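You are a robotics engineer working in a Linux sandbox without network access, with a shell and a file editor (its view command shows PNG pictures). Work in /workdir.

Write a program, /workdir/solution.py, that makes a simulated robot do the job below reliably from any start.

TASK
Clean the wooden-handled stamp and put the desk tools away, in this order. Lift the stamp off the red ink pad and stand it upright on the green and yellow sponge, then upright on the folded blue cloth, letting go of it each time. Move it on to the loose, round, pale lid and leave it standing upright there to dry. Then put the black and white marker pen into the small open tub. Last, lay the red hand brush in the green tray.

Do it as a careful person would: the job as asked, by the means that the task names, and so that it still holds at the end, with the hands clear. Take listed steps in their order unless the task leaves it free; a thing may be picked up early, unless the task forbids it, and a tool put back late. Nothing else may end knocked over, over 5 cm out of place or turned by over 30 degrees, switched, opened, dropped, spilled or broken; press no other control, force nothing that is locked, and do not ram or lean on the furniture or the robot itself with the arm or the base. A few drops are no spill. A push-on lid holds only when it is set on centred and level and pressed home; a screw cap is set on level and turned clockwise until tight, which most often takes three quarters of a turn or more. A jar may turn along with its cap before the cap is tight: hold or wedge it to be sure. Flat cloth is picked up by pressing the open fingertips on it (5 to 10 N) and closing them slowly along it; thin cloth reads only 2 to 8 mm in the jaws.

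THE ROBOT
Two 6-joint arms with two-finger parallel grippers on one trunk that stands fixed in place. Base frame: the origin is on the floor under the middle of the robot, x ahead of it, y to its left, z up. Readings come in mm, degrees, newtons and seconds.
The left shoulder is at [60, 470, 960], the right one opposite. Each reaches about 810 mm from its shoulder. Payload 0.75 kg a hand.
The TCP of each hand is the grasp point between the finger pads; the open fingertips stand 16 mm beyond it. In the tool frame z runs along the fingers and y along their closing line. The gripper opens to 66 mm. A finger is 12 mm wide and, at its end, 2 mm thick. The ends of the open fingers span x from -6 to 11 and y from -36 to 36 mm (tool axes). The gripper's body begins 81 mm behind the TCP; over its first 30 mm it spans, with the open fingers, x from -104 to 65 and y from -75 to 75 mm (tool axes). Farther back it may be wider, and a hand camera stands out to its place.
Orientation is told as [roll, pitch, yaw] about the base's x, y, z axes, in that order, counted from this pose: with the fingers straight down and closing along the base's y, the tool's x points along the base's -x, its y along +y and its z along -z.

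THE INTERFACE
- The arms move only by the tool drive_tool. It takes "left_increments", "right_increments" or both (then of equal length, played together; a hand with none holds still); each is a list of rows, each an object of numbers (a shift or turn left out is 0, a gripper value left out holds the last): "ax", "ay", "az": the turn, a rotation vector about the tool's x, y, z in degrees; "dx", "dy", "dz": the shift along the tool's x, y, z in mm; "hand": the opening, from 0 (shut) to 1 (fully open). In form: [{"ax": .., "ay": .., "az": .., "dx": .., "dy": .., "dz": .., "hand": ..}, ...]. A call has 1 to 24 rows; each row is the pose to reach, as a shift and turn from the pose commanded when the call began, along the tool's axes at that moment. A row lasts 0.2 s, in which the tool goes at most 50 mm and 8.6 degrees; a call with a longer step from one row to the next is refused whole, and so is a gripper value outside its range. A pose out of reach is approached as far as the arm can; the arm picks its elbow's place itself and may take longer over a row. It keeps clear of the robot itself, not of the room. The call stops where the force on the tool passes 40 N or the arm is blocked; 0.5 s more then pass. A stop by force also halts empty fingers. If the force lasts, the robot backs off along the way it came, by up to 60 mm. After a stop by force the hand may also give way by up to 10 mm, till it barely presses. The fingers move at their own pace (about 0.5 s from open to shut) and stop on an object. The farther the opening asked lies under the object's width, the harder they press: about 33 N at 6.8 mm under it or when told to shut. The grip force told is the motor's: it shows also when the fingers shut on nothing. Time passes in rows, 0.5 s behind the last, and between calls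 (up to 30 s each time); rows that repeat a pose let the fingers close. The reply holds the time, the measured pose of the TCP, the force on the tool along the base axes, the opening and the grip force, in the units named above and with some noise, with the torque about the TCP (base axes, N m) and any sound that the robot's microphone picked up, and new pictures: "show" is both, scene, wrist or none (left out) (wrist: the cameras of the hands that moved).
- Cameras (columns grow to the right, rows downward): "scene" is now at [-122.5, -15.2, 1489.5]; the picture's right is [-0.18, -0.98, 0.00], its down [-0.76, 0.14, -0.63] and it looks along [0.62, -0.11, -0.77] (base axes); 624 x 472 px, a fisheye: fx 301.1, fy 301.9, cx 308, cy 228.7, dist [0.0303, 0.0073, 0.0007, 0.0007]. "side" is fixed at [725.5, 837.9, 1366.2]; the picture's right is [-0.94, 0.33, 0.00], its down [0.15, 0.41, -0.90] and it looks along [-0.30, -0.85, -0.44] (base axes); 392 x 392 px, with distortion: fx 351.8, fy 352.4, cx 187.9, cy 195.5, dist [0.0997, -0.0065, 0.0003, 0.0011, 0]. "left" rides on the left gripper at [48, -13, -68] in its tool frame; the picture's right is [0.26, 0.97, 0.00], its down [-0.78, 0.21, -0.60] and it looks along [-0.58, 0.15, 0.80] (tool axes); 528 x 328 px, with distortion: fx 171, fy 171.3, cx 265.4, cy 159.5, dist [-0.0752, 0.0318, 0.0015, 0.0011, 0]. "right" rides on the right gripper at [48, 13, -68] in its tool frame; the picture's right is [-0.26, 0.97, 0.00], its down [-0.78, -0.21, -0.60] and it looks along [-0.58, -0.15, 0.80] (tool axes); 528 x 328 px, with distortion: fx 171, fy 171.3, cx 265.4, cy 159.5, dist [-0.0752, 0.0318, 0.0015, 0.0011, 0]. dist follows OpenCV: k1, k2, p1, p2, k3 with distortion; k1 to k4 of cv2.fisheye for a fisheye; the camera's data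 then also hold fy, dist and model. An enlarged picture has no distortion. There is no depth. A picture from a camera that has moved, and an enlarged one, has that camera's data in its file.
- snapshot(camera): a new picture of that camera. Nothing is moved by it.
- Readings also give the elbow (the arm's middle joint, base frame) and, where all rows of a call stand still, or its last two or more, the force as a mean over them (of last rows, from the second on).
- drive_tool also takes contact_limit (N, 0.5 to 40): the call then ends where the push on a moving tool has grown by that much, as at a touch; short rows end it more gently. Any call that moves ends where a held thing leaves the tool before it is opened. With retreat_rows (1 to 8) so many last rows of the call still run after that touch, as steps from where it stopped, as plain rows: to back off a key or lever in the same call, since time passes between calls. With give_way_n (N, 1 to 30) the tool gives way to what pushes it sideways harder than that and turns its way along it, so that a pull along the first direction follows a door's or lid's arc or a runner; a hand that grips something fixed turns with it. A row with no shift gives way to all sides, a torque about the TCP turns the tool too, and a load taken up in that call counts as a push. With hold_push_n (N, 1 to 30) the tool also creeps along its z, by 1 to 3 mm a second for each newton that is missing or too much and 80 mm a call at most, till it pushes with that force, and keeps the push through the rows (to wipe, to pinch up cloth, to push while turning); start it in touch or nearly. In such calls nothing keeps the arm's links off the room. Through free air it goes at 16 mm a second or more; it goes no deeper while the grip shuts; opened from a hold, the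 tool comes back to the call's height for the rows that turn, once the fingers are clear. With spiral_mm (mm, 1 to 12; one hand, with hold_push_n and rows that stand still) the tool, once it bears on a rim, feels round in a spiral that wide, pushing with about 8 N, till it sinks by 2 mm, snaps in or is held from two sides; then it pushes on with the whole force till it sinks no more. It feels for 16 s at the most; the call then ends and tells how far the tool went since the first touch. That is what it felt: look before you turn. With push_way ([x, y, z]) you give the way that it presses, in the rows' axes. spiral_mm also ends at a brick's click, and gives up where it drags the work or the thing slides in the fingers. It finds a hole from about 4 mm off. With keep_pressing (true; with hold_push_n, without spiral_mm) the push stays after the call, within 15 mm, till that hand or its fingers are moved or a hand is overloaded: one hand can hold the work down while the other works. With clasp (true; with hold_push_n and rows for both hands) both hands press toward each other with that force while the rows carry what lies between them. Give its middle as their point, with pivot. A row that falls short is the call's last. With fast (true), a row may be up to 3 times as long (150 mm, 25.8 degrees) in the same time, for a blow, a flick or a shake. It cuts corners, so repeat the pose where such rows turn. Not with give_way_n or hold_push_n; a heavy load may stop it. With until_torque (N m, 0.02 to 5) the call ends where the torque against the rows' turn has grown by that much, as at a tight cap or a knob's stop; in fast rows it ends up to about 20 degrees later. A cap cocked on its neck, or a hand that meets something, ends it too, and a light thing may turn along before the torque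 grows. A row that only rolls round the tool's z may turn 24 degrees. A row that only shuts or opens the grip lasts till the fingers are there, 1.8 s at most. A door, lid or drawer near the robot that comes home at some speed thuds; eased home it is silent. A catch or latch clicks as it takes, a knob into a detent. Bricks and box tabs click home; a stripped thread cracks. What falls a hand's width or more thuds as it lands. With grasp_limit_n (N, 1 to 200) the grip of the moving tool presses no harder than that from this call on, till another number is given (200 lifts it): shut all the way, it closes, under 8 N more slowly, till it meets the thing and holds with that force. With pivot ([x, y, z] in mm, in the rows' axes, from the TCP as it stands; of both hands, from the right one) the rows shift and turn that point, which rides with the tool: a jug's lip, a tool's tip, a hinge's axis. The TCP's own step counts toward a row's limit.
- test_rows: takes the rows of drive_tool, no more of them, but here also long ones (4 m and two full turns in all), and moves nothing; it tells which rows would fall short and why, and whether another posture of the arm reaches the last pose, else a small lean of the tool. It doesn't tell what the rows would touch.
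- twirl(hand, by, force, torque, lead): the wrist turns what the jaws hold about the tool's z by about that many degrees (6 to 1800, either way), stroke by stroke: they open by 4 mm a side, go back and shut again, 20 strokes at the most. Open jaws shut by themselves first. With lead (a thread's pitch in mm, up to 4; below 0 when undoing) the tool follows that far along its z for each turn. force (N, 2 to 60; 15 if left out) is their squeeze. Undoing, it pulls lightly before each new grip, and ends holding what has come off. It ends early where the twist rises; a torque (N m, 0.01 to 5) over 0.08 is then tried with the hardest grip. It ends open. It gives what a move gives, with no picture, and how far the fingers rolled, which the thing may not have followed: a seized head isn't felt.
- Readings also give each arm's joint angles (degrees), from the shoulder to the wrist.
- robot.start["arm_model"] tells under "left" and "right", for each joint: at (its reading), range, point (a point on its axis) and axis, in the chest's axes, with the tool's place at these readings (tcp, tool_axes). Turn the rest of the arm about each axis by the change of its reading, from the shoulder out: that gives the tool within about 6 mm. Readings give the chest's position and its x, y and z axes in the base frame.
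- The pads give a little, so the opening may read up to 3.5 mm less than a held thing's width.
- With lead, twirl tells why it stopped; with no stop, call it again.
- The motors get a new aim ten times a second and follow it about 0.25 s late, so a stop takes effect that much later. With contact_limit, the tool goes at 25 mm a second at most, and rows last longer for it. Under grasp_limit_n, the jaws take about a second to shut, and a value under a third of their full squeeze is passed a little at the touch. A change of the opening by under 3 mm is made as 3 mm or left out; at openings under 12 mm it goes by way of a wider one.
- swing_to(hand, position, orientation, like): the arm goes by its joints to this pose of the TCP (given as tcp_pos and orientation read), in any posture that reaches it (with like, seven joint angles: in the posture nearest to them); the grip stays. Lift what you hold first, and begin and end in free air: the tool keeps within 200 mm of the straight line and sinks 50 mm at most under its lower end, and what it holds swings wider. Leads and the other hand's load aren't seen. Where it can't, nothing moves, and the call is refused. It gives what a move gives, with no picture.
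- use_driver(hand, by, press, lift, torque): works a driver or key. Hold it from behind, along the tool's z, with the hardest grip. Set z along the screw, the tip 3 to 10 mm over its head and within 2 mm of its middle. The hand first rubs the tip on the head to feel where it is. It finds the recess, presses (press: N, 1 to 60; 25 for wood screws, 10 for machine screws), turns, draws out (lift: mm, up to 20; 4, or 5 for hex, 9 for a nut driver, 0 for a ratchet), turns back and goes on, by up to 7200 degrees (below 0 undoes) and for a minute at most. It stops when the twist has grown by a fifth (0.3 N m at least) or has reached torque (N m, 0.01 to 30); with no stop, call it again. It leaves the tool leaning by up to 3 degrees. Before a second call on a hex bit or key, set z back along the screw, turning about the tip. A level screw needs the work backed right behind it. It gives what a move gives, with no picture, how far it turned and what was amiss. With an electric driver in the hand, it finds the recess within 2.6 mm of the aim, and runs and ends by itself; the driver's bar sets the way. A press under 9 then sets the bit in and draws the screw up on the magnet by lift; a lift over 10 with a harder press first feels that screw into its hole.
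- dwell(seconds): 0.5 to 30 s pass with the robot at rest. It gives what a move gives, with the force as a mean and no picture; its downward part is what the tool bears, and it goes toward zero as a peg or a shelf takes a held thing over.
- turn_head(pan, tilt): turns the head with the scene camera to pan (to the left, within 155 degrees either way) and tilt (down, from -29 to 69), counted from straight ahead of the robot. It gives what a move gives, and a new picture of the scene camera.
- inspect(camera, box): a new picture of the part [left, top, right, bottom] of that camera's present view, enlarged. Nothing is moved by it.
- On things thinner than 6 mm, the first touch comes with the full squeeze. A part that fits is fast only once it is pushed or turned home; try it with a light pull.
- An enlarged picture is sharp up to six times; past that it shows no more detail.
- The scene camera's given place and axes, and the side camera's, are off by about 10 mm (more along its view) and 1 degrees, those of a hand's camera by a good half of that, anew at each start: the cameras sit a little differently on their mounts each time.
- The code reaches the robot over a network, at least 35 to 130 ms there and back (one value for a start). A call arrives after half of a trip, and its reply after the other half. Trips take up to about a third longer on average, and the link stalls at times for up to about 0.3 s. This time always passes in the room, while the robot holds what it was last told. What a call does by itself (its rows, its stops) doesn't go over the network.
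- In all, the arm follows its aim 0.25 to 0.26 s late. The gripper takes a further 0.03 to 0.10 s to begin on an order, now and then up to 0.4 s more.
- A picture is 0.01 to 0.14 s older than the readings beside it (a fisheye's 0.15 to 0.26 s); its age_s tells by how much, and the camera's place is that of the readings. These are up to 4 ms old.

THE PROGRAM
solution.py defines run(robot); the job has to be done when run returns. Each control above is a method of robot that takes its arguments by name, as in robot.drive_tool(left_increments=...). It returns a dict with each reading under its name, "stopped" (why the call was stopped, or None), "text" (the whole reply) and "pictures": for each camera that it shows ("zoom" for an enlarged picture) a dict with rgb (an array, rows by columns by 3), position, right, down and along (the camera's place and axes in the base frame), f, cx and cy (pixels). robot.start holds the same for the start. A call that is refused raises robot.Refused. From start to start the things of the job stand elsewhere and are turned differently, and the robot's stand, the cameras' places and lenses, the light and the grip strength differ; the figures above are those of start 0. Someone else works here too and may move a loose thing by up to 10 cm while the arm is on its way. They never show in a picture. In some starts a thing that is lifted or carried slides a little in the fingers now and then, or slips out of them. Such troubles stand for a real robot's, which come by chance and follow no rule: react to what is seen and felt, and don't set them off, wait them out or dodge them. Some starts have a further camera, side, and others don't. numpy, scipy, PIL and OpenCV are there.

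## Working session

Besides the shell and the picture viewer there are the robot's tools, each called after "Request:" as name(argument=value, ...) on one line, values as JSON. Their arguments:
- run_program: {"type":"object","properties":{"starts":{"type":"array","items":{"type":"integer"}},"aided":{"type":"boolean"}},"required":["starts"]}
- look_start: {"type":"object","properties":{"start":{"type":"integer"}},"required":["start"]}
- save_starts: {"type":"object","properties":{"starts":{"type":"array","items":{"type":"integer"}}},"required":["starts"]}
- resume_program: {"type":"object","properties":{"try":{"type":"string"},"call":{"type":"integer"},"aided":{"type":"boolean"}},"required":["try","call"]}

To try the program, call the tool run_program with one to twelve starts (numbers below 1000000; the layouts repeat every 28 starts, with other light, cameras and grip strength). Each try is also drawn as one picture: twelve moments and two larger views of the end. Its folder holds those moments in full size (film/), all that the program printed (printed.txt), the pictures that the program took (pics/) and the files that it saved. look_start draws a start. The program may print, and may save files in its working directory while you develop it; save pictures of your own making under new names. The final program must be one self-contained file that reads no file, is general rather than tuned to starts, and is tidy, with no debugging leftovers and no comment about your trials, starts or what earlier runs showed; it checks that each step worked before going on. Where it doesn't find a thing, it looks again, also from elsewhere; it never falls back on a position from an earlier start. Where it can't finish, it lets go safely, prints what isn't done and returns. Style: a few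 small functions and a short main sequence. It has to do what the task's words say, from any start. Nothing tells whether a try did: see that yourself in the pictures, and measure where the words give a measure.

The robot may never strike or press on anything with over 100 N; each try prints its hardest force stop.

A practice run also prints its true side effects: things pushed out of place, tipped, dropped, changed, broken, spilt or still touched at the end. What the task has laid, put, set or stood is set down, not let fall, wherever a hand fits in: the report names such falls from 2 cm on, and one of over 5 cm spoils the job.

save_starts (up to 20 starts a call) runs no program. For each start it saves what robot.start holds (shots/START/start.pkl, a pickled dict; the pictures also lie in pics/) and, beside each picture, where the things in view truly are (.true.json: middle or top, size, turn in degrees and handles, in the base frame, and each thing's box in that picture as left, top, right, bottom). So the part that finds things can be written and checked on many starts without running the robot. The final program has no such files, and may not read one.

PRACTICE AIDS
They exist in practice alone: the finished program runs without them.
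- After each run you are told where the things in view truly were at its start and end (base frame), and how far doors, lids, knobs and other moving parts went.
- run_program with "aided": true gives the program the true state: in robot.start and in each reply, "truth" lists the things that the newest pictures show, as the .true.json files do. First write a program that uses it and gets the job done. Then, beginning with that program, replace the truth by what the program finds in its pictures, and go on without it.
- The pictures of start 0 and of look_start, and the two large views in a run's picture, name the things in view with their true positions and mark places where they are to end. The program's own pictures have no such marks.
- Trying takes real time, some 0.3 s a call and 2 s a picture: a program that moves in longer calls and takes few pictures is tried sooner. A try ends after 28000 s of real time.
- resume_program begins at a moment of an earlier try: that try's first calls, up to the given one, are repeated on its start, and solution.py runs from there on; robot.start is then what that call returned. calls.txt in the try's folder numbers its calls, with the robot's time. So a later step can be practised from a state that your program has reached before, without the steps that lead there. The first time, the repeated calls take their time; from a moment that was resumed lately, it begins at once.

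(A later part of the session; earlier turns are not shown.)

View /workdir/m.png

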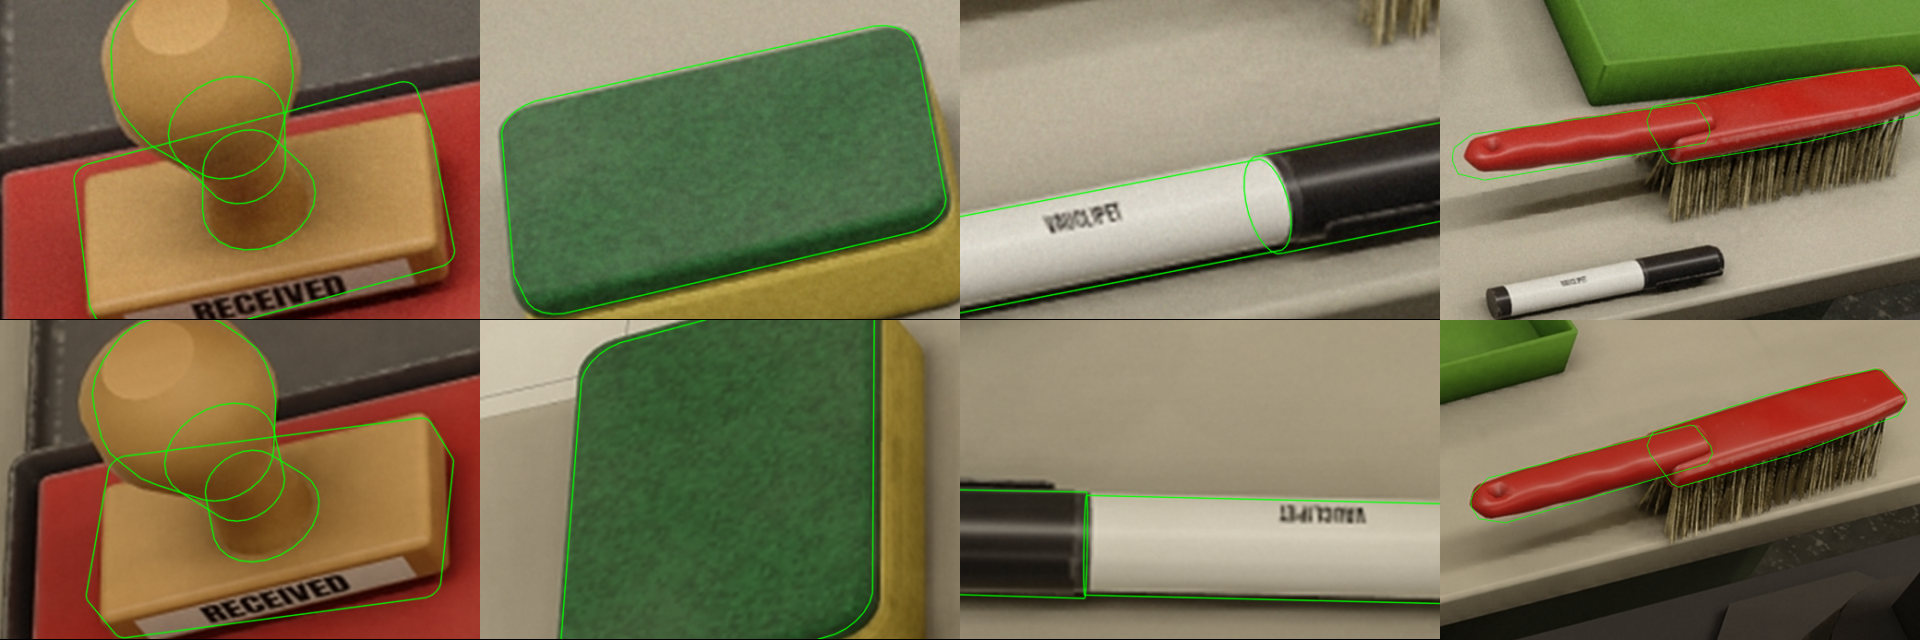

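```bash
cd /workdir && ls && ls dev runs && cat dev/head.py && cat dev/vis.py
```

```text
dev
lg.py
m.png
m2.png
m_scene0.png
m_scene1.png
m_side0.png
m_side1.png
mont.py
pics
runs
shots
solution.py
start0
t1.py
t2.py
t3.py
truths.txt
dev:
base.py
col.py
e1.py
e2.py
err.py
head.py
motion.py
t_col.py
t_fit.py
tools.py
vis.py
vis0.py

runs:
003_start1
004_start1
005_start1
006_start1
007_start0
007_start13
007_start2
007_start23
007_start5
007_start6
from collections import namedtuple

import cv2
import numpy as np
from scipy.optimize import least_squares
from scipy.spatial.transform import Rotation

TABLE = 860.0
UP = np.array([0.0, 0.0, 1.0])
DOWN = np.diag([-1.0, 1.0, -1.0])  # tool axes with the fingers straight down
Pose = namedtuple("Pose", "p R")


def turn(x=0.0, y=0.0, z=0.0):
    return Rotation.from_rotvec([x, y, z], degrees=True).as_matrix()


def bearing(v):
    return np.degrees(np.arctan2(v[1], v[0]))


def lathe(*profile):
    """Points of a round upright part, from (height, radius) pairs."""
    a = np.radians(np.arange(7.5, 360, 15))
    return np.vstack([np.c_[r * np.cos(a), r * np.sin(a), np.full(len(a), z)] for z, r in profile])


def slab(length, width, low, high, corner=1.0):
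    """Points of a box with rounded upright edges."""
    ring = lathe((low, corner), (high, corner))
    return ring + np.sign(ring) * [length / 2 - corner, width / 2 - corner, 0]


def bar(*sections):
    """Points of a part along x, from (x, half width, low, high) sections with blunt corners."""
    return np.array([(x, side * w * k, z) for x, w, low, high in sections for side in (-1, 1)
                     for k, z in ((0.7, low), (1, low + 3), (1, high - 3), (0.7, high))])


def rod(*profile):
    """Points of a round part that lies along x, from (x, radius) pairs."""
    return lathe(*profile)[:, ::-1] + [0, 0, 9]


# Each thing as convex parts with their colours (mm, origin under its middle), and what may hide it.
Shape = namedtuple("Shape", "parts hidden_by")
SHAPES = {
    "stamp": Shape([("wood", slab(62, 32, 4, 18, 3)), ("wood", lathe((16, 10), (29, 7))), ("wood", lathe((27, 7), (42, 10))),
                    ("wood", lathe((38, 8.5), (54, 14), (61, 15), (70, 13), (78, 7.5)))], ["dark"]),
    "sponge": Shape([("moss", slab(91, 61, 25, 32, 9))], ["dark", "wood"]),
    "cloth": Shape([("blue", slab(152, 152, 0, 18, 5))], ["dark", "wood"]),
    "lid": Shape([("pale", lathe((0, 45), (9, 45)))], ["dark", "wood"]),
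    "tub": Shape([("pale", lathe((0, 37), (67, 41)))], ["dark", "red"]),
    "pen": Shape([("dark", rod((19, 9.3), (66, 9))), ("pale", rod((-60, 8.7), (19, 8.7))), ("dark", rod((-67, 8.3), (-60, 8.5)))], ["red"]),
    "brush": Shape([("red", bar((-132, 14, 50, 68), (-60, 18, 50, 68), (20, 16, 50, 68))),
                    ("red", bar((0, 11, 57, 72), (130, 12, 62, 78), (142, 6, 64, 77)))], ["dark"]),
    "tray": Shape([("green", slab(331, 171, 0, 40))], ["dark", "red", "wood"]),
}


def colours(rgb):
    """Masks of the things' colours, judged against the colour of the desk top."""
    log = np.log(cv2.GaussianBlur(rgb.astype(np.float32), (0, 0), 0.9) + 4)
    tone = np.dstack([log[..., 0] - log[..., 1], log[..., 2] - log[..., 1], log[..., 1]])
    grey = tone[(abs(tone[..., 0] - 0.05) < 0.17) & (abs(tone[..., 1] + 0.15) < 0.25)]
    desk = np.median(grey[grey[:, 2] > np.percentile(grey[:, 2], 92) - 0.45], axis=0)
    r, b, light = np.moveaxis(tone - desk, 2, 0)
    dark = (light < -1.0) & (abs(r) < 0.3) & (b > -0.4)
    masks = {"wood": (r > 0.1) & (r < 0.62) & (b < -0.22) & (b > -0.35 - 2.6 * r) & ~dark,
             "red": (r > 0.45) & (b > -0.45),
             "moss": (r < -0.22) & (b < 0.1) & (b > 1.2 * r - 0.1) & ~dark,
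             "green": (r < -0.18) & (b < 1.2 * r - 0.1),
             "blue": (r < -0.22) & (b > 0.22),
             "pale": (b - r > 0.055) & (b < 0.28) & (b > -0.08) & (r < 0.01) & ~dark,
             "dark": dark}
    return {name: cv2.morphologyEx(m.astype(np.uint8), cv2.MORPH_OPEN, np.ones((3, 3))) for name, m in masks.items()}


def grown(mask, pixels):
    return cv2.dilate(mask, np.ones((2 * int(pixels) + 1,) * 2, np.uint8))


def outside(points, hulls):
    """Signed distance of picture points from a union of convex outlines."""
    distances = []
    for hull in hulls:
        edge = np.roll(hull, -1, axis=0) - hull
        normal = edge[:, ::-1] * [1, -1] / (np.linalg.norm(edge, axis=1)[:, None] + 1e-9)
        distances.append((points @ normal.T - (hull * normal).sum(1)).max(1))
    return np.min(distances, axis=0)


class View:
    """An undistorted picture with its camera and its colour masks."""

    def __init__(self, picture, shift=0.0):
        f, along = picture["f"], picture["along"]
        self.eye, self.f = picture["position"] + shift, f
        self.K = np.array([f * picture["right"] + picture["cx"] * along, f * picture["down"] + picture["cy"] * along, along])
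        self.masks = colours(picture["rgb"])
        self.size = picture["rgb"].shape[:2]
        self.rgb = picture["rgb"]  #DBG

    def project(self, points):
        h = (points - self.eye) @ self.K.T
        return h[..., :2] / np.maximum(h[..., 2:], 5)

    def depth(self, point):
        return max((point - self.eye) @ self.K[2], 40)

    def rays(self, pixels):
        return np.c_[pixels, np.ones(len(pixels))] @ np.linalg.inv(self.K).T

    def on_level(self, pixels, z):
        """Where the rays through these pixels meet a height."""
        rays = self.rays(pixels)
        return self.eye + rays * (z - self.eye[2]) / np.minimum(rays[:, 2:], -0.02)

    def hulls(self, shape, pose):
        return [cv2.convexHull(self.project(points @ pose.R.T + pose.p).astype(np.float32))[:, 0] for _, points in shape.parts]

    def drawn(self, hulls):
        image = np.zeros(self.size, np.uint8)
        for hull in hulls:
            cv2.fillConvexPoly(image, np.round(np.clip(hull, -2e4, 2e4) * 8).astype(np.int32), 1, shift=3)
        return image

    def union(self, names):
        return np.any([self.masks[name] for name in names], axis=0).astype(np.uint8)

    def evidence(self, shape):
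        """The pixels in a shape's colours, the pixels that tell nothing, and the free edge points."""
        mask = cv2.morphologyEx(self.union([colour for colour, _ in shape.parts]), cv2.MORPH_CLOSE, np.ones((5, 5)))
        blind = grown(self.union(shape.hidden_by), 3) if shape.hidden_by else np.zeros_like(mask)
        blind[:2] = blind[-2:] = blind[:, :2] = blind[:, -2:] = 1
        edge = (mask != cv2.erode(mask, np.ones((3, 3)))) & (blind == 0)
        return mask, blind, np.argwhere(edge)[:, ::-1].astype(float)


def slide_to_match(view, shape, pose, reach):
    """Shift a guessed pose across the picture, by up to reach mm, to where its silhouette fits best."""
    scale = view.f / view.depth(pose.p)
    blind = view.evidence(shape)[1]
    small = lambda image: cv2.resize(image.astype(np.float32), None, fx=0.5, fy=0.5, interpolation=cv2.INTER_AREA)
    hulls, pad = view.hulls(shape, pose), int(min(reach * scale, 300) / 2) + 1
    ring = grown(view.drawn(hulls), 2 + 3 * scale) - view.drawn(hulls)
    score = 0
    for colour in {colour for colour, _ in shape.parts}:
        part = view.drawn([hull for hull, (c, _) in zip(hulls, shape.parts) if c == colour])
        template = part / (part.sum() + 1) - 0.7 * ring / (ring.sum() + 1)
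        image = np.pad(small(np.maximum(view.masks[colour], 0.3 * blind)), pad)
        score = score + cv2.matchTemplate(image, small(template), cv2.TM_CCORR)
    shift = 2 * (np.array(cv2.minMaxLoc(score)[3]) - pad)
    middle = np.vstack([points for _, points in shape.parts]).mean(0) @ pose.R.T + pose.p
    return middle, view.project(middle)[None] + shift


def fit(view, shape, pose, leeway, about=None):
    """Fit a shape's outline to the colour edges; returns the pose and a score from 0 to 1.

    leeway is how far the pose may be off: mm along and degrees about the base axes."""
    mask, blind, edge = view.evidence(shape)
    about = pose.p if about is None else about
    leeway, pixel = np.array(leeway, float), view.depth(about) / view.f

    def moved(x):
        rotation = turn(*x[3:] * leeway[3:])
        return Pose(about + x[:3] * leeway[:3] + rotation @ (pose.p - about), rotation @ pose.R)

    def residuals(x, points, slack):
        d = outside(points, view.hulls(shape, moved(x))) / slack
        return np.r_[np.sign(d) * np.sqrt(np.log1p(d * d) * 60 / len(points)), x]

    x = np.zeros(6)
    for slack in np.array([5, 2, 0.7]) / pixel + 0.5:
        points = edge[abs(outside(edge, view.hulls(shape, moved(x)))) < 3 * slack]
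        if len(points) < 20:
            return pose, 0.0
        points = points[::len(points) // 250 + 1]
        x = least_squares(lambda v: residuals(v - 1, points, slack), x + 1, diff_step=2e-3, ftol=1e-3, max_nfev=20).x - 1
    return moved(x), agreement(view, shape, moved(x), 1.5 + 1.5 / pixel)


def agreement(view, shape, pose, slack):
    """How well a pose explains the picture: its parts have their colours and its outline has edges."""
    mask, blind, edge = view.evidence(shape)
    hulls = view.hulls(shape, pose)
    whole = view.drawn(hulls)
    outline = (whole != cv2.erode(whole, np.ones((3, 3)))) & (blind == 0)
    length = cv2.arcLength(cv2.convexHull(np.vstack(hulls)), True)
    if outline.sum() < 20:
        return 0.0
    marks = np.zeros_like(mask)
    marks[edge[:, 1].astype(int), edge[:, 0].astype(int)] = 1
    filled = []
    for colour in {colour for colour, _ in shape.parts}:
        part = view.drawn([hull for hull, (c, _) in zip(hulls, shape.parts) if c == colour]) > blind
        filled.append(view.masks[colour][part].mean() if part.any() else 0.5)
    return np.mean(filled) * grown(marks, slack)[outline].mean() * min(1, 2 * outline.sum() / length)
```

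```bash
cd /workdir && cat dev/motion.py && cat dev/e2.py
```

```text
import numpy as np, cv2, pickle
from scipy.spatial.transform import Rotation as Rot
TABLE=860.
DOWN=np.diag([-1.,1,-1])
UP=np.array([0,0,1.])
SHOULDER={'left':np.array([60,470,960.]),'right':np.array([60,-470,960.])}
def turn(v): return Rot.from_rotvec(v,degrees=True).as_matrix()
def bearing(v): return np.degrees(np.arctan2(v[1],v[0]))
def wrap(a): return (a+180)%360-180
def facing(heading,tilt=0): return turn([0,0,heading])@turn([0,-tilt,0])@DOWN
def outward(hand,p,tilt=0): return facing(bearing(p-SHOULDER[hand]),tilt)
def to_polar(hand,p,R):
    d=p-SHOULDER[hand]; az=bearing(d); M=turn([0,0,-az])@R@DOWN
    swing=Rot.align_vectors([M[:,2]],[UP])[0]
    return np.r_[az,np.hypot(*d[:2]),d[2],swing.as_rotvec(degrees=True)[:2],bearing(swing.inv().apply(M[:,0]))]
def from_polar(hand,q):
    Z=turn([0,0,q[0]])
    return SHOULDER[hand]+Z@[q[1],0,q[2]], Z@turn([q[3],q[4],0])@turn([0,0,q[5]])@DOWN
def stretch(hand,p,R): return np.linalg.norm(p-200*R[:,2]-SHOULDER[hand])
LOG=[]
_f=open('dbg.txt','w')
def print(*a): _f.write(' '.join(map(str,a))+'\n'); _f.flush()
class Bot:
    def __init__(s,robot): s.r=robot; s.s=robot.start; s.truth={}; s.note(robot.start,'start')
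    def note(s,rep,tag):
        if 'left_tcp_pos' in rep: s.s=rep
        for t in rep.get('truth',[]) or []: s.truth[t['name']]=t
        LOG.append((tag,rep,s.s)); return rep
    def pose(s,h): return np.array(s.s[h+'_tcp_pos']), Rot.from_euler('xyz',s.s[h+'_orientation'],degrees=True).as_matrix()@DOWN
    def drive(s,h,rows,tag='',**kw):
        rep=s.note(s.r.drive_tool(**{h+'_increments':rows},**kw),tag)
        if rep['stopped']: print('   STOP',rep['stopped'])
        return rep
    def move(s,h,p,R=None,step=30,tag='',hand=None,**kw):
        p0,R0=s.pose(h); R=R0 if R is None else R; p=np.array(p,float)
        a,b=to_polar(h,p0,R0),to_polar(h,p,R)
        way=[from_polar(h,a+(b-a)*k) for k in np.linspace(0,1,11)]
        n=int(np.ceil(max(1,10*max(np.linalg.norm(u[0]-v[0]) for u,v in zip(way,way[1:]))/step,10*max(np.degrees(Rot.from_matrix(u[1].T@v[1]).magnitude()) for u,v in zip(way,way[1:]))/6)))
        way=[from_polar(h,a+(b-a)*min(1,k/n)) for k in range(1,n+2)]
        for i in range(0,len(way),24):
            rows=[dict(zip(('dx','dy','dz','ax','ay','az'),map(float,np.r_[R0.T@(u-p0),Rot.from_matrix(R0.T@V).as_rotvec(degrees=True)]))) for u,V in way[i:i+24]]
            if hand is not None:
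                for r in rows: r['hand']=hand/66
            rep=s.drive(h,rows,tag,**kw)
            if rep['stopped']: break
            p0,R0=way[i:i+24][-1]
        p1,R1=s.pose(h)
        print(f"{tag:10s}",h[0],'t=%.1f'%rep['time'],p1,'e',np.round(p1-p,1),np.round(Rot.from_matrix(R1@R.T).as_rotvec(degrees=True),1),'F',rep[h+'_ft_force'],'gap',rep[h+'_finger_gap'],'J',np.round(rep[h+'_joint angles']).astype(int)[[0,1,3,4,5,6]])
        return rep
    def settle(s,h,p,R=None,tol=1.5,tag='',**kw):
        for k in range(4):
            s.move(h,p,R,tag=tag,**kw)
            if np.linalg.norm(s.pose(h)[0]-p)<tol: break
    def grip(s,h,mm,**kw):
        rep=s.drive(h,[{'hand':mm/66}]*2,'grip',**kw); print('grip',mm,'gap',rep[h+'_finger_gap'],'force',rep[h+'_gripper_force'],s.pose(h)[0]); return rep
    def snap(s,cam,tag): return s.note(s.r.snapshot(camera=cam),tag)['pictures'][cam]
    def zoom(s,cam,box,tag): return s.note(s.r.inspect(camera=cam,box=[int(v) for v in box]),tag)['pictures']['zoom']
    def show(s,*names):
        for n in names: t=s.truth[n]; print('   truth',n,t.get('centre'),t.get('yaw'),t.get('tilt'),t.get('handles'))
    def save(s): pickle.dump(LOG,open('log.pkl','wb'))
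def project(pic,P):
    d=np.atleast_2d(P)-pic['position']; x,y,z=d@pic['right'],d@pic['down'],d@pic['along']
    k=pic.get('dist'); m=pic.get('model')
    if m=='fisheye':
        r=np.hypot(x,y)+1e-9; t=np.arctan2(r,z); t2=t*t; s=t*(1+t2*(k[0]+t2*(k[1]+t2*(k[2]+t2*k[3]))))/r; u,v=x*s,y*s
    else:
        u,v=x/z,y/z
        if m=='radial':
            r2=u*u+v*v; g=1+r2*(k[0]+r2*(k[1]+r2*k[4]))
            u,v=u*g+2*k[2]*u*v+k[3]*(r2+2*u*u), v*g+k[2]*(r2+2*v*v)+2*k[3]*u*v
    return np.c_[pic['cx']+pic['f']*u,pic['cy']+pic.get('fy',pic['f'])*v]
PARK={'left':[15,250,200,0,0,0],'right':[-100,260,200,0,0,0]}
def cen(b,n): t=b.truth[n]; return np.array(t.get('centre',t.get('top')))
def park(b,h): b.move(h,*from_polar(h,np.array(PARK[h],float)),step=45,tag='park')
def scene(b,tag,names):
    pic=b.snap('scene',tag)
    for n in names:
        u,v=project(pic,cen(b,n))[0]; w=70 if n in('hand brush','display tray') else 40
        b.zoom('scene',[max(0,u-w),max(0,v-w),min(624,u+w),min(472,v+w)],tag+':'+n)
def touch(b,h,depth,limit=5):
    p,R=b.pose(h); return b.move(h,p-depth*UP,R,step=3,contact_limit=limit,tag='touch')
def stamp_to(b,name,top):
    h='left'; k=np.array(b.truth['rubber stamp']['handles'][0]); g=cen(b,name); g0=g.copy(); g[2]=top+61
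    for t in (30,40,50,60,99):
        if max(stretch(h,q+z*UP,outward(h,q,t)) for q in(k,g) for z in(0,70))<590: break
    if t==99:
        t=60
        while stretch(h,g+50*UP,outward(h,g,t))>590: g[:2]-=5*(g-SHOULDER[h])[:2]/np.linalg.norm((g-SHOULDER[h])[:2])
    print('== stamp to',name,'tilt',t,g)
    R=outward(h,k,t); z=R[:,2]
    b.move(h,k-70*z+60*UP,R,tag='over',hand=66)
    b.settle(h,k-70*z,R,tol=3,tag='look'); b.snap(h,'stamp70'); k=np.array(b.truth['rubber stamp']['handles'][0])
    b.settle(h,k-30*z,R,tol=3,tag='look'); b.snap(h,'stamp30')
    b.move(h,k-10*z,R,tag='in'); b.move(h,k,R,tag='in'); b.snap(h,'stamp0'); b.show('rubber stamp')
    b.grip(h,0); b.snap(h,'stampheld'); b.show('rubber stamp')
    p=b.pose(h)[0]; b.move(h,[p[0],p[1],1015],R,tag='lift'); b.snap(h,'lifted'); b.show('rubber stamp')
    R=outward(h,g,t); z=R[:,2]
    b.move(h,[g[0],g[1],1015],R,tag='carry'); b.snap(h,'carried:'+name); b.show('rubber stamp'); g[:2]+=cen(b,name)[:2]-g0[:2]
    b.settle(h,g+35*UP,R,tol=3,tag='hover'); b.snap(h,'hover:'+name); b.snap('scene','hover'); b.show('rubber stamp')
    b.move(h,g+15*UP,R,tag='low')
    touch(b,h,35); b.snap(h,'down'); b.show('rubber stamp')
    b.grip(h,66); p=b.pose(h)[0]
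    b.move(h,p-50*z+20*UP,R,tag='off'); b.snap(h,'left'); b.show('rubber stamp',name)
def pen(b):
    b.snap('scene','prepen')
    c=cen(b,'marker pen'); tub=cen(b,'small bowl cover tub'); yaw=b.truth['marker pen']['yaw']
    h=min(SHOULDER,key=lambda h:max(np.linalg.norm(q-SHOULDER[h]) for q in(c,tub)))
    if h=='right': park(b,'left')
    az=bearing(c-SHOULDER[h]); hb=np.array(b.truth['hand brush']['handles'][0])
    hd=min((yaw,yaw+180),key=lambda a:abs(wrap(a-az))+1000*(abs(wrap(a-az))>160)+5*max(0,140-np.linalg.norm((c+43*turn([0,0,a])[:,0]-hb)[:2])))
    u=turn([0,0,hd])[:,0]; R=facing(hd); print('== pen',h,hd,az)
    def lean(p):
        for l in range(0,40):
            V=turn(l*np.cross(turn([0,0,az])[:,0],UP))@R
            if stretch(h,p,V)<592: break
        return p,V
    b.move(h,*lean(c+10*u+140*UP),tag='over',hand=66); b.snap(h,'pen150')
    c=cen(b,'marker pen'); g=c+43*u; g[2]=TABLE+18
    b.settle(h,*lean(g+80*UP),tol=3,tag='look'); b.snap(h,'pen80')
    c=cen(b,'marker pen'); g=c+43*u; g[2]=TABLE+18
    b.settle(h,*lean(g+35*UP),tol=3,tag='look',hand=36); b.snap(h,'pen35')
    b.move(h,*lean(g+15*UP),tag='low'); touch(b,h,35); b.snap(h,'pen0')
    b.move(h,b.pose(h)[0]+3*UP,tag='ease')
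    b.grip(h,0); b.snap(h,'penheld'); b.show('marker pen')
    p=b.pose(h)[0]; b.move(h,*lean(np.array([p[0],p[1],1020])),tag='lift'); b.snap(h,'lifted'); b.show('marker pen')
    u=turn([0,0,bearing(tub-SHOULDER[h])])[:,0]; v=np.cross(UP,u)
    b.move(h,np.r_[(tub-10*u-60*v)[:2],1030],outward(h,tub,15 if np.linalg.norm(tub-SHOULDER[h])<550 else 40),tag='looktub'); b.snap(h,'tub'); b.show('marker pen'); b.snap('scene','tub')
    tub=cen(b,'small bowl cover tub')
    t=62; R=facing(bearing(tub-SHOULDER[h])+(25 if h=='right' else -25),t); u=np.cross(R[:,1],UP); tip=np.r_[(tub-14*u)[:2],TABLE+8]; g=tip-110*R[:,0]
    b.move(h,g+95*UP,R,tag='overtub'); b.settle(h,g+80*UP,R,tol=3,tag='overtub'); b.snap(h,'overtub'); scene(b,'overtub',['small bowl cover tub']); b.show('marker pen')
    b.move(h,g+40*UP,R,tag='in'); b.move(h,g+15*UP,R,tag='in'); touch(b,h,30,4); b.snap(h,'pen in'); b.show('marker pen','small bowl cover tub')
    b.grip(h,45); p=b.pose(h)[0]; b.move(h,p-40*R[:,2]+40*UP,R,tag='off'); b.snap(h,'pen left');  b.show('marker pen','small bowl cover tub')
    b.move(h,b.pose(h)[0]+60*UP,R,tag='off')
    if h=='left': park(b,h)
def brush(b):
    h='right'; c=cen(b,'hand brush'); yaw=b.truth['hand brush']['yaw']; ax=-turn([0,0,yaw])[:,0]
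    g=c-20*ax; g[2]=922; tray=cen(b,'display tray'); ty=b.truth['display tray']['yaw']
    dy=wrap(2*(ty-yaw))/2
    az=bearing(c-SHOULDER[h]); az2=bearing(tray-SHOULDER[h]); hd=min((yaw,yaw+180),key=lambda a:max(abs(wrap(a-az)),abs(wrap(a+dy-az2))))
    R=facing(hd); u=turn([0,0,hd])[:,0]; print('== brush',hd,az,dy)
    b.move(h,g+10*u+130*UP,R,tag='over',hand=66); b.snap(h,'brush150'); g[:2]+=(cen(b,'hand brush')-c)[:2]
    b.settle(h,g+60*UP,R,tol=3,tag='look'); b.snap(h,'brush60')
    b.move(h,g+15*UP,R,tag='in'); b.move(h,g,R,tag='in'); b.snap(h,'brush0')
    b.grip(h,0); b.snap(h,'brushheld'); b.show('hand brush')
    b.move(h,g+80*UP,R,tag='lift'); b.snap(h,'lifted'); b.show('hand brush')
    Z=turn([0,0,dy]); R=Z@R; q=np.r_[(tray-20*Z@ax)[:2],926]
    def lean(p):
        for l in range(0,30):
            V=turn(l*np.cross(turn([0,0,az2])[:,0],UP))@R
            if stretch(h,p,V)<592: break
        return p,V
    b.move(h,*lean(q+75*UP),tag='carry'); b.settle(h,*lean(q+65*UP),tol=3,tag='hover'); b.snap(h,'tray'); scene(b,'overtray',['display tray']); b.show('hand brush')
    b.move(h,*lean(q+15*UP),tag='low'); touch(b,h,35); b.snap(h,'down'); b.show('hand brush')
    b.grip(h,66); b.move(h,*lean(q+90*UP),tag='off'); b.snap(h,'brush left'); b.show('hand brush','display tray')
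def run(robot):
    b=Bot(robot)
    try:
        if robot.start['time']>1:
            park(b,'left'); b.snap('scene','x'); pen(b); brush(b); park(b,'right'); scene(b,'end',['lid','small bowl cover tub','display tray']); return
        park(b,'right'); park(b,'left'); b.note(robot.turn_head(pan=-15,tilt=50),'head')
        scene(b,'survey',['rubber stamp','sponge','lid','marker pen','small bowl cover tub','hand brush'])
        for n,top in(('sponge',892),('folded cleaning cloth',880),('lid',869)): stamp_to(b,n,top)
        b.move('left',b.pose('left')[0]+80*UP,tag='up')
        pen(b); brush(b); park(b,'right'); scene(b,'end',['lid','small bowl cover tub','display tray'])
        if abs(robot.start['left_tcp_pos'][1]-197)<1:
            p=np.array([330,-150,1030.]); 
            for R,o in((facing(-15,-40),66),(facing(-15,-40),20),(facing(-15,-40)@turn([0,0,-90]),20)):
                b.settle('right',p,R,hand=o,tag='showhand'); u,v=project(b.snap('scene','x'),p-70*R[:,2])[0]; b.zoom('scene',[u-70,v-70,u+70,v+70],'showhand')
    finally: b.save()
```

```bash
cd /workdir && cat dev/tools.py && cat dev/t_fit.py && cat lg.py && cat mont.py && cat t3.py && cat dev/base.py
```

```text
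import sys; sys.path.insert(0,'/workdir'); sys.path.insert(0,'/workdir/dev')
import numpy as np, cv2
from base import project as dproject
from lg import pics, load
from mont import mont
def pinhole(p,box=None,size=None):
    """imitate inspect from a raw picture"""
    if 'model' not in p: return p
    H,W=p['rgb'].shape[:2]; size=size or W
    box=box or [100,0,428,328]
    K=np.array([[p['f'],0,p['cx']],[0,p['fy'],p['cy']],[0,0,1]])
    c=np.array([[box[0],(box[1]+box[3])/2],[box[2],(box[1]+box[3])/2],[(box[0]+box[2])/2,box[1]],[(box[0]+box[2])/2,box[3]]],float)[:,None]
    n=(cv2.fisheye.undistortPoints(c,K,p['dist']) if p['model']=='fisheye' else cv2.undistortPoints(c,K,p['dist']))[:,0]
    lo,hi=n.min(0),n.max(0); f=size/(hi-lo).max(); cx,cy=size/2-f*(lo+hi)/2
    u,v=np.meshgrid(np.arange(size),np.arange(size))
    P=p['position']+1000*(((u-cx)/f)[...,None]*p['right']+((v-cy)/f)[...,None]*p['down']+p['along'])
    m=dproject(p,P.reshape(-1,3)).reshape(size,size,2).astype(np.float32)
    return dict(rgb=cv2.remap(p['rgb'],m[...,0],m[...,1],cv2.INTER_LINEAR,borderMode=cv2.BORDER_REPLICATE),position=p['position'],right=p['right'],down=p['down'],along=p['along'],f=f,cx=cx,cy=cy)
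COL=dict(wood=(255,160,0),red=(255,0,0),moss=(0,110,60),green=(60,255,0),blue=(0,60,255),pale=(0,255,255),dark=(90,0,90),white=(255,255,255))
def paint(v):
    im=(v.rgb*0.6).astype(np.uint8)
    for k,m in v.masks.items():
        if k in COL: im[m]=COL[k]
    return np.ascontiguousarray(im[...,::-1])
NAMES={'stamp':'rubber stamp','sponge':'sponge','cloth':'folded cleaning cloth','lid':'lid','tub':'small bowl cover tub','pen':'marker pen','brush':'hand brush','tray':'display tray'}
def true_pose(T,n,ns):
    t=T[NAMES[n]]; c=np.array(t.get('centre',t.get('top')),float)
    if n=='sponge': q=np.array(t['corners']); e=[q[1]-q[0],q[2]-q[1]]; yaw=ns['bearing'](max(e,key=lambda v:np.hypot(*v[:2])))
    else: yaw=t['yaw']
    if n=='brush': yaw+=180
    z=t['foot_top_z'][0] if n in('stamp','brush') else 860
    return ns['Pose'](np.array([c[0],c[1],z]),ns['turn'](z=yaw))
def overlay(v,items,up=1):
    im=np.ascontiguousarray(v.rgb[...,::-1]); im=cv2.resize(im,None,fx=up,fy=up,interpolation=cv2.INTER_CUBIC)
    for shape,pose,col in items:
        for h in v.hulls(shape,pose): cv2.polylines(im,[np.round(np.clip((h+.5)*up-.5,-2e4,2e4)*8).astype(np.int32)],True,col,1,cv2.LINE_AA,3)
    return im
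from tools import *
import time
exec(open('/workdir/dev/head.py').read()+open('/workdir/dev/vis.py').read())
ims=[]
for r in (2,6):
  L=load(f'/workdir/runs/007_start{r}'); T={}
  for tag,rep,st in L:
    for t in rep.get('truth',[]): T[t['name']]=t if 'centre' in t or t['name'] not in T else T[t['name']]
    if tag.startswith('survey:'):
        n=[k for k,v in NAMES.items() if v==tag[7:]][0]; v=View(rep['pictures']['zoom']); sh=SHAPES[n]; best=None; t0=time.time()
        for flip in ((0,180) if n=='pen' else (0,)):
            P=true_pose(T,n,globals()); P=Pose(P.p,P.R@turn(z=flip))
            mid,px=slide_to_match(v,sh,P,50); Q=Pose(P.p+v.on_level(px,mid[2])[0]-mid,P.R)
            Q,s=fit(v,sh,Q,[20,20,.01,.01,.01,10])
            if best is None or s>best[1]: best=(Q,s,flip)
        Q,s,flip=best
        print(r,n,np.round(Q.p-P.p,1),round(bearing(Q.R[:,0])-bearing(P.R[:,0])+180*(n=='pen')*(flip==0),1),flip,round(s,2),round(time.time()-t0,2))
        im=overlay(v,[(sh,Q,(0,255,0))],2); u=(v.project(Q.p+[0,0,30])*2).astype(int); w=420 if n=='brush' else 260
        if n in('stamp','pen','brush','sponge'): ims.append(im[max(0,u[1]-w*2//3):u[1]+w*2//3,max(0,u[0]-w):u[0]+w])
mont(ims,'/workdir/m.png',4,480,['']*len(ims))
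import pickle, sys, numpy as np
from mont import mont
def load(run): return pickle.load(open(f'{run}/log.pkl','rb'))
def pics(run,cams=None,tags=None):
    out=[]
    for i,(tag,rep,st) in enumerate(load(run)):
        for c,p in (rep.get('pictures') or {}).items():
            if (cams is None or c in cams) and (tags is None or any(tag.startswith(t) for t in tags)): out.append((i,tag,c,p,rep,st))
    return out
if __name__=='__main__':
    run,cams,tags,cols,w=sys.argv[1:6]
    P=pics(run,None if cams=='-' else cams.split(','),None if tags=='-' else tags.split(','))
    mont([np.ascontiguousarray(p[3]['rgb'][...,::-1]) for p in P],'m.png',int(cols),int(w),[f'{p[0]} {p[1]}' for p in P])
import sys, cv2, numpy as np, os
def mont(files,out,cols,w=None,labels=None):
    ims=[cv2.imread(f) if isinstance(f,str) else f for f in files]
    w=w or ims[0].shape[1]
    ims=[cv2.resize(m,(w,int(m.shape[0]*w/m.shape[1])),interpolation=cv2.INTER_AREA if m.shape[1]>w else cv2.INTER_CUBIC) for m in ims]
    for i,(m,f) in enumerate(zip(ims,files)):
        l=labels[i] if labels else (os.path.basename(f)[:-4] if isinstance(f,str) else '')
        cv2.putText(m,str(l),(4,14),0,0.5,(0,255,255),1)
    rows=[]
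    for r in range(0,len(ims),cols):
        g=ims[r:r+cols]; h=max(m.shape[0] for m in g)
        g=[np.pad(m,((0,h-m.shape[0]),(0,0),(0,0))) for m in g]+[np.zeros((h,w,3),np.uint8)]*(cols-len(g))
        rows.append(np.hstack(g))
    cv2.imwrite(out,np.vstack(rows))
if __name__=='__main__': mont(sys.argv[4:],sys.argv[1],int(sys.argv[2]),int(sys.argv[3]))
import json, glob, numpy as np
def truth(i):
    d={}
    for f in sorted(glob.glob(f'shots/{i}/pics/*.true.json')):
        for t in json.load(open(f))['things']: d.setdefault(t['name'],t)
    return d
if __name__=='__main__':
  for i in range(28):
    T=truth(i); s=f'{i:2d} '
    for n,l in (('sponge','sp'),('folded cleaning cloth','cl'),('lid','lid'),('marker pen','pen'),('tub','tub'),('display tray','tray'),('empty label core','core')):
        t=T.get(n)
        if t:
            c=t.get('centre',t.get('top'))
            s+=f" {l} {c[0]:.0f},{c[1]:.0f}"+(f"/{t['yaw']:.0f}" if 'yaw' in t and l in('pen','tray','cl') else '')
    print(s)
  for n in ['delivery note', 'empty label core', 'slim tear-off film roll', 'top bench drawer', 'front carton flap', 'kitchen scale','lid','folded cleaning cloth','sponge']:
    k=0
    for i in range(40):
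        t=truth(i).get(n)
        if t and k<2: print(i,t); k+=1
import numpy as np, cv2, pickle, time
from scipy.spatial.transform import Rotation as Rot
R0=np.diag([-1.,1,-1])
SH={'left':np.array([60,470,960.]),'right':np.array([60,-470,960.])}
def ori(h,t,roll=0): return Rot.from_euler('ZY',[h,-t],degrees=True).as_matrix()@R0@Rot.from_euler('z',roll,degrees=True).as_matrix()
def radial(hand,p): d=np.asarray(p)[:2]-SH[hand][:2]; return np.degrees(np.arctan2(d[1],d[0]))
LOG=[]
class Bot:
    def __init__(s,robot): s.r=robot; s.s=robot.start; s.truth={}; s.note(robot.start,'start')
    def note(s,rep,tag):
        if 'left_tcp_pos' in rep: s.s=rep
        for t in rep.get('truth',[]) or []:
            if isinstance(t,dict): s.truth[t['name']]=t
        LOG.append((tag,rep)); return rep
    def pose(s,h): return np.array(s.s[h+'_tcp_pos']), Rot.from_euler('xyz',s.s[h+'_orientation'],degrees=True).as_matrix()@R0
    def move(s,h,p=None,R=None,step=40,turn=7,hold=1,hand=None,tag='',**kw):
        p0,Rr=s.pose(h)
        d=Rr.T@(np.array(p)-p0) if p is not None else np.zeros(3)
        w=Rot.from_matrix(Rr.T@R).as_rotvec(degrees=True) if R is not None else np.zeros(3)
        n=int(max(1,np.ceil(np.linalg.norm(d)/step),np.ceil(np.linalg.norm(w)/turn)))
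        n=min(n,24-hold)
        rows=[dict(zip(('dx','dy','dz','ax','ay','az'),map(float,np.r_[d,w]*min(k,n)/n))) for k in range(1,n+1+hold)]
        if hand is not None:
            for r in rows: r['hand']=hand
        rep=s.note(s.r.drive_tool(**{h+'_increments':rows},**kw),tag)
        p1,R1=s.pose(h)
        print(tag,h,'t=%.1f'%rep['time'],'at',p1,'err',None if p is None else np.round(p1-p,1),None if R is None else np.round(Rot.from_matrix(R1@R.T).as_rotvec(degrees=True),1),'F',rep[h+'_ft_force'],'gap',rep[h+'_finger_gap'],'J',rep[h+'_joint angles'],rep['stopped'])
        return rep
    def save(s): pickle.dump(LOG,open('log.pkl','wb'))
def project(pic,P):
    d=np.atleast_2d(P)-pic['position']; x,y,z=d@pic['right'],d@pic['down'],d@pic['along']
    k=pic.get('dist'); m=pic.get('model')
    if m=='fisheye':
        r=np.hypot(x,y)+1e-9; t=np.arctan2(r,z); t2=t*t; s=t*(1+t2*(k[0]+t2*(k[1]+t2*(k[2]+t2*k[3]))))/r; u,v=x*s,y*s
    else:
        u,v=x/z,y/z
        if m=='radial':
            r2=u*u+v*v; g=1+r2*(k[0]+r2*(k[1]+r2*k[4]))
            u,v=u*g+2*k[2]*u*v+k[3]*(r2+2*u*u), v*g+k[2]*(r2+2*v*v)+2*k[3]*u*v
    return np.c_[pic['cx']+pic['f']*u,pic['cy']+pic.get('fy',pic['f'])*v]
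```

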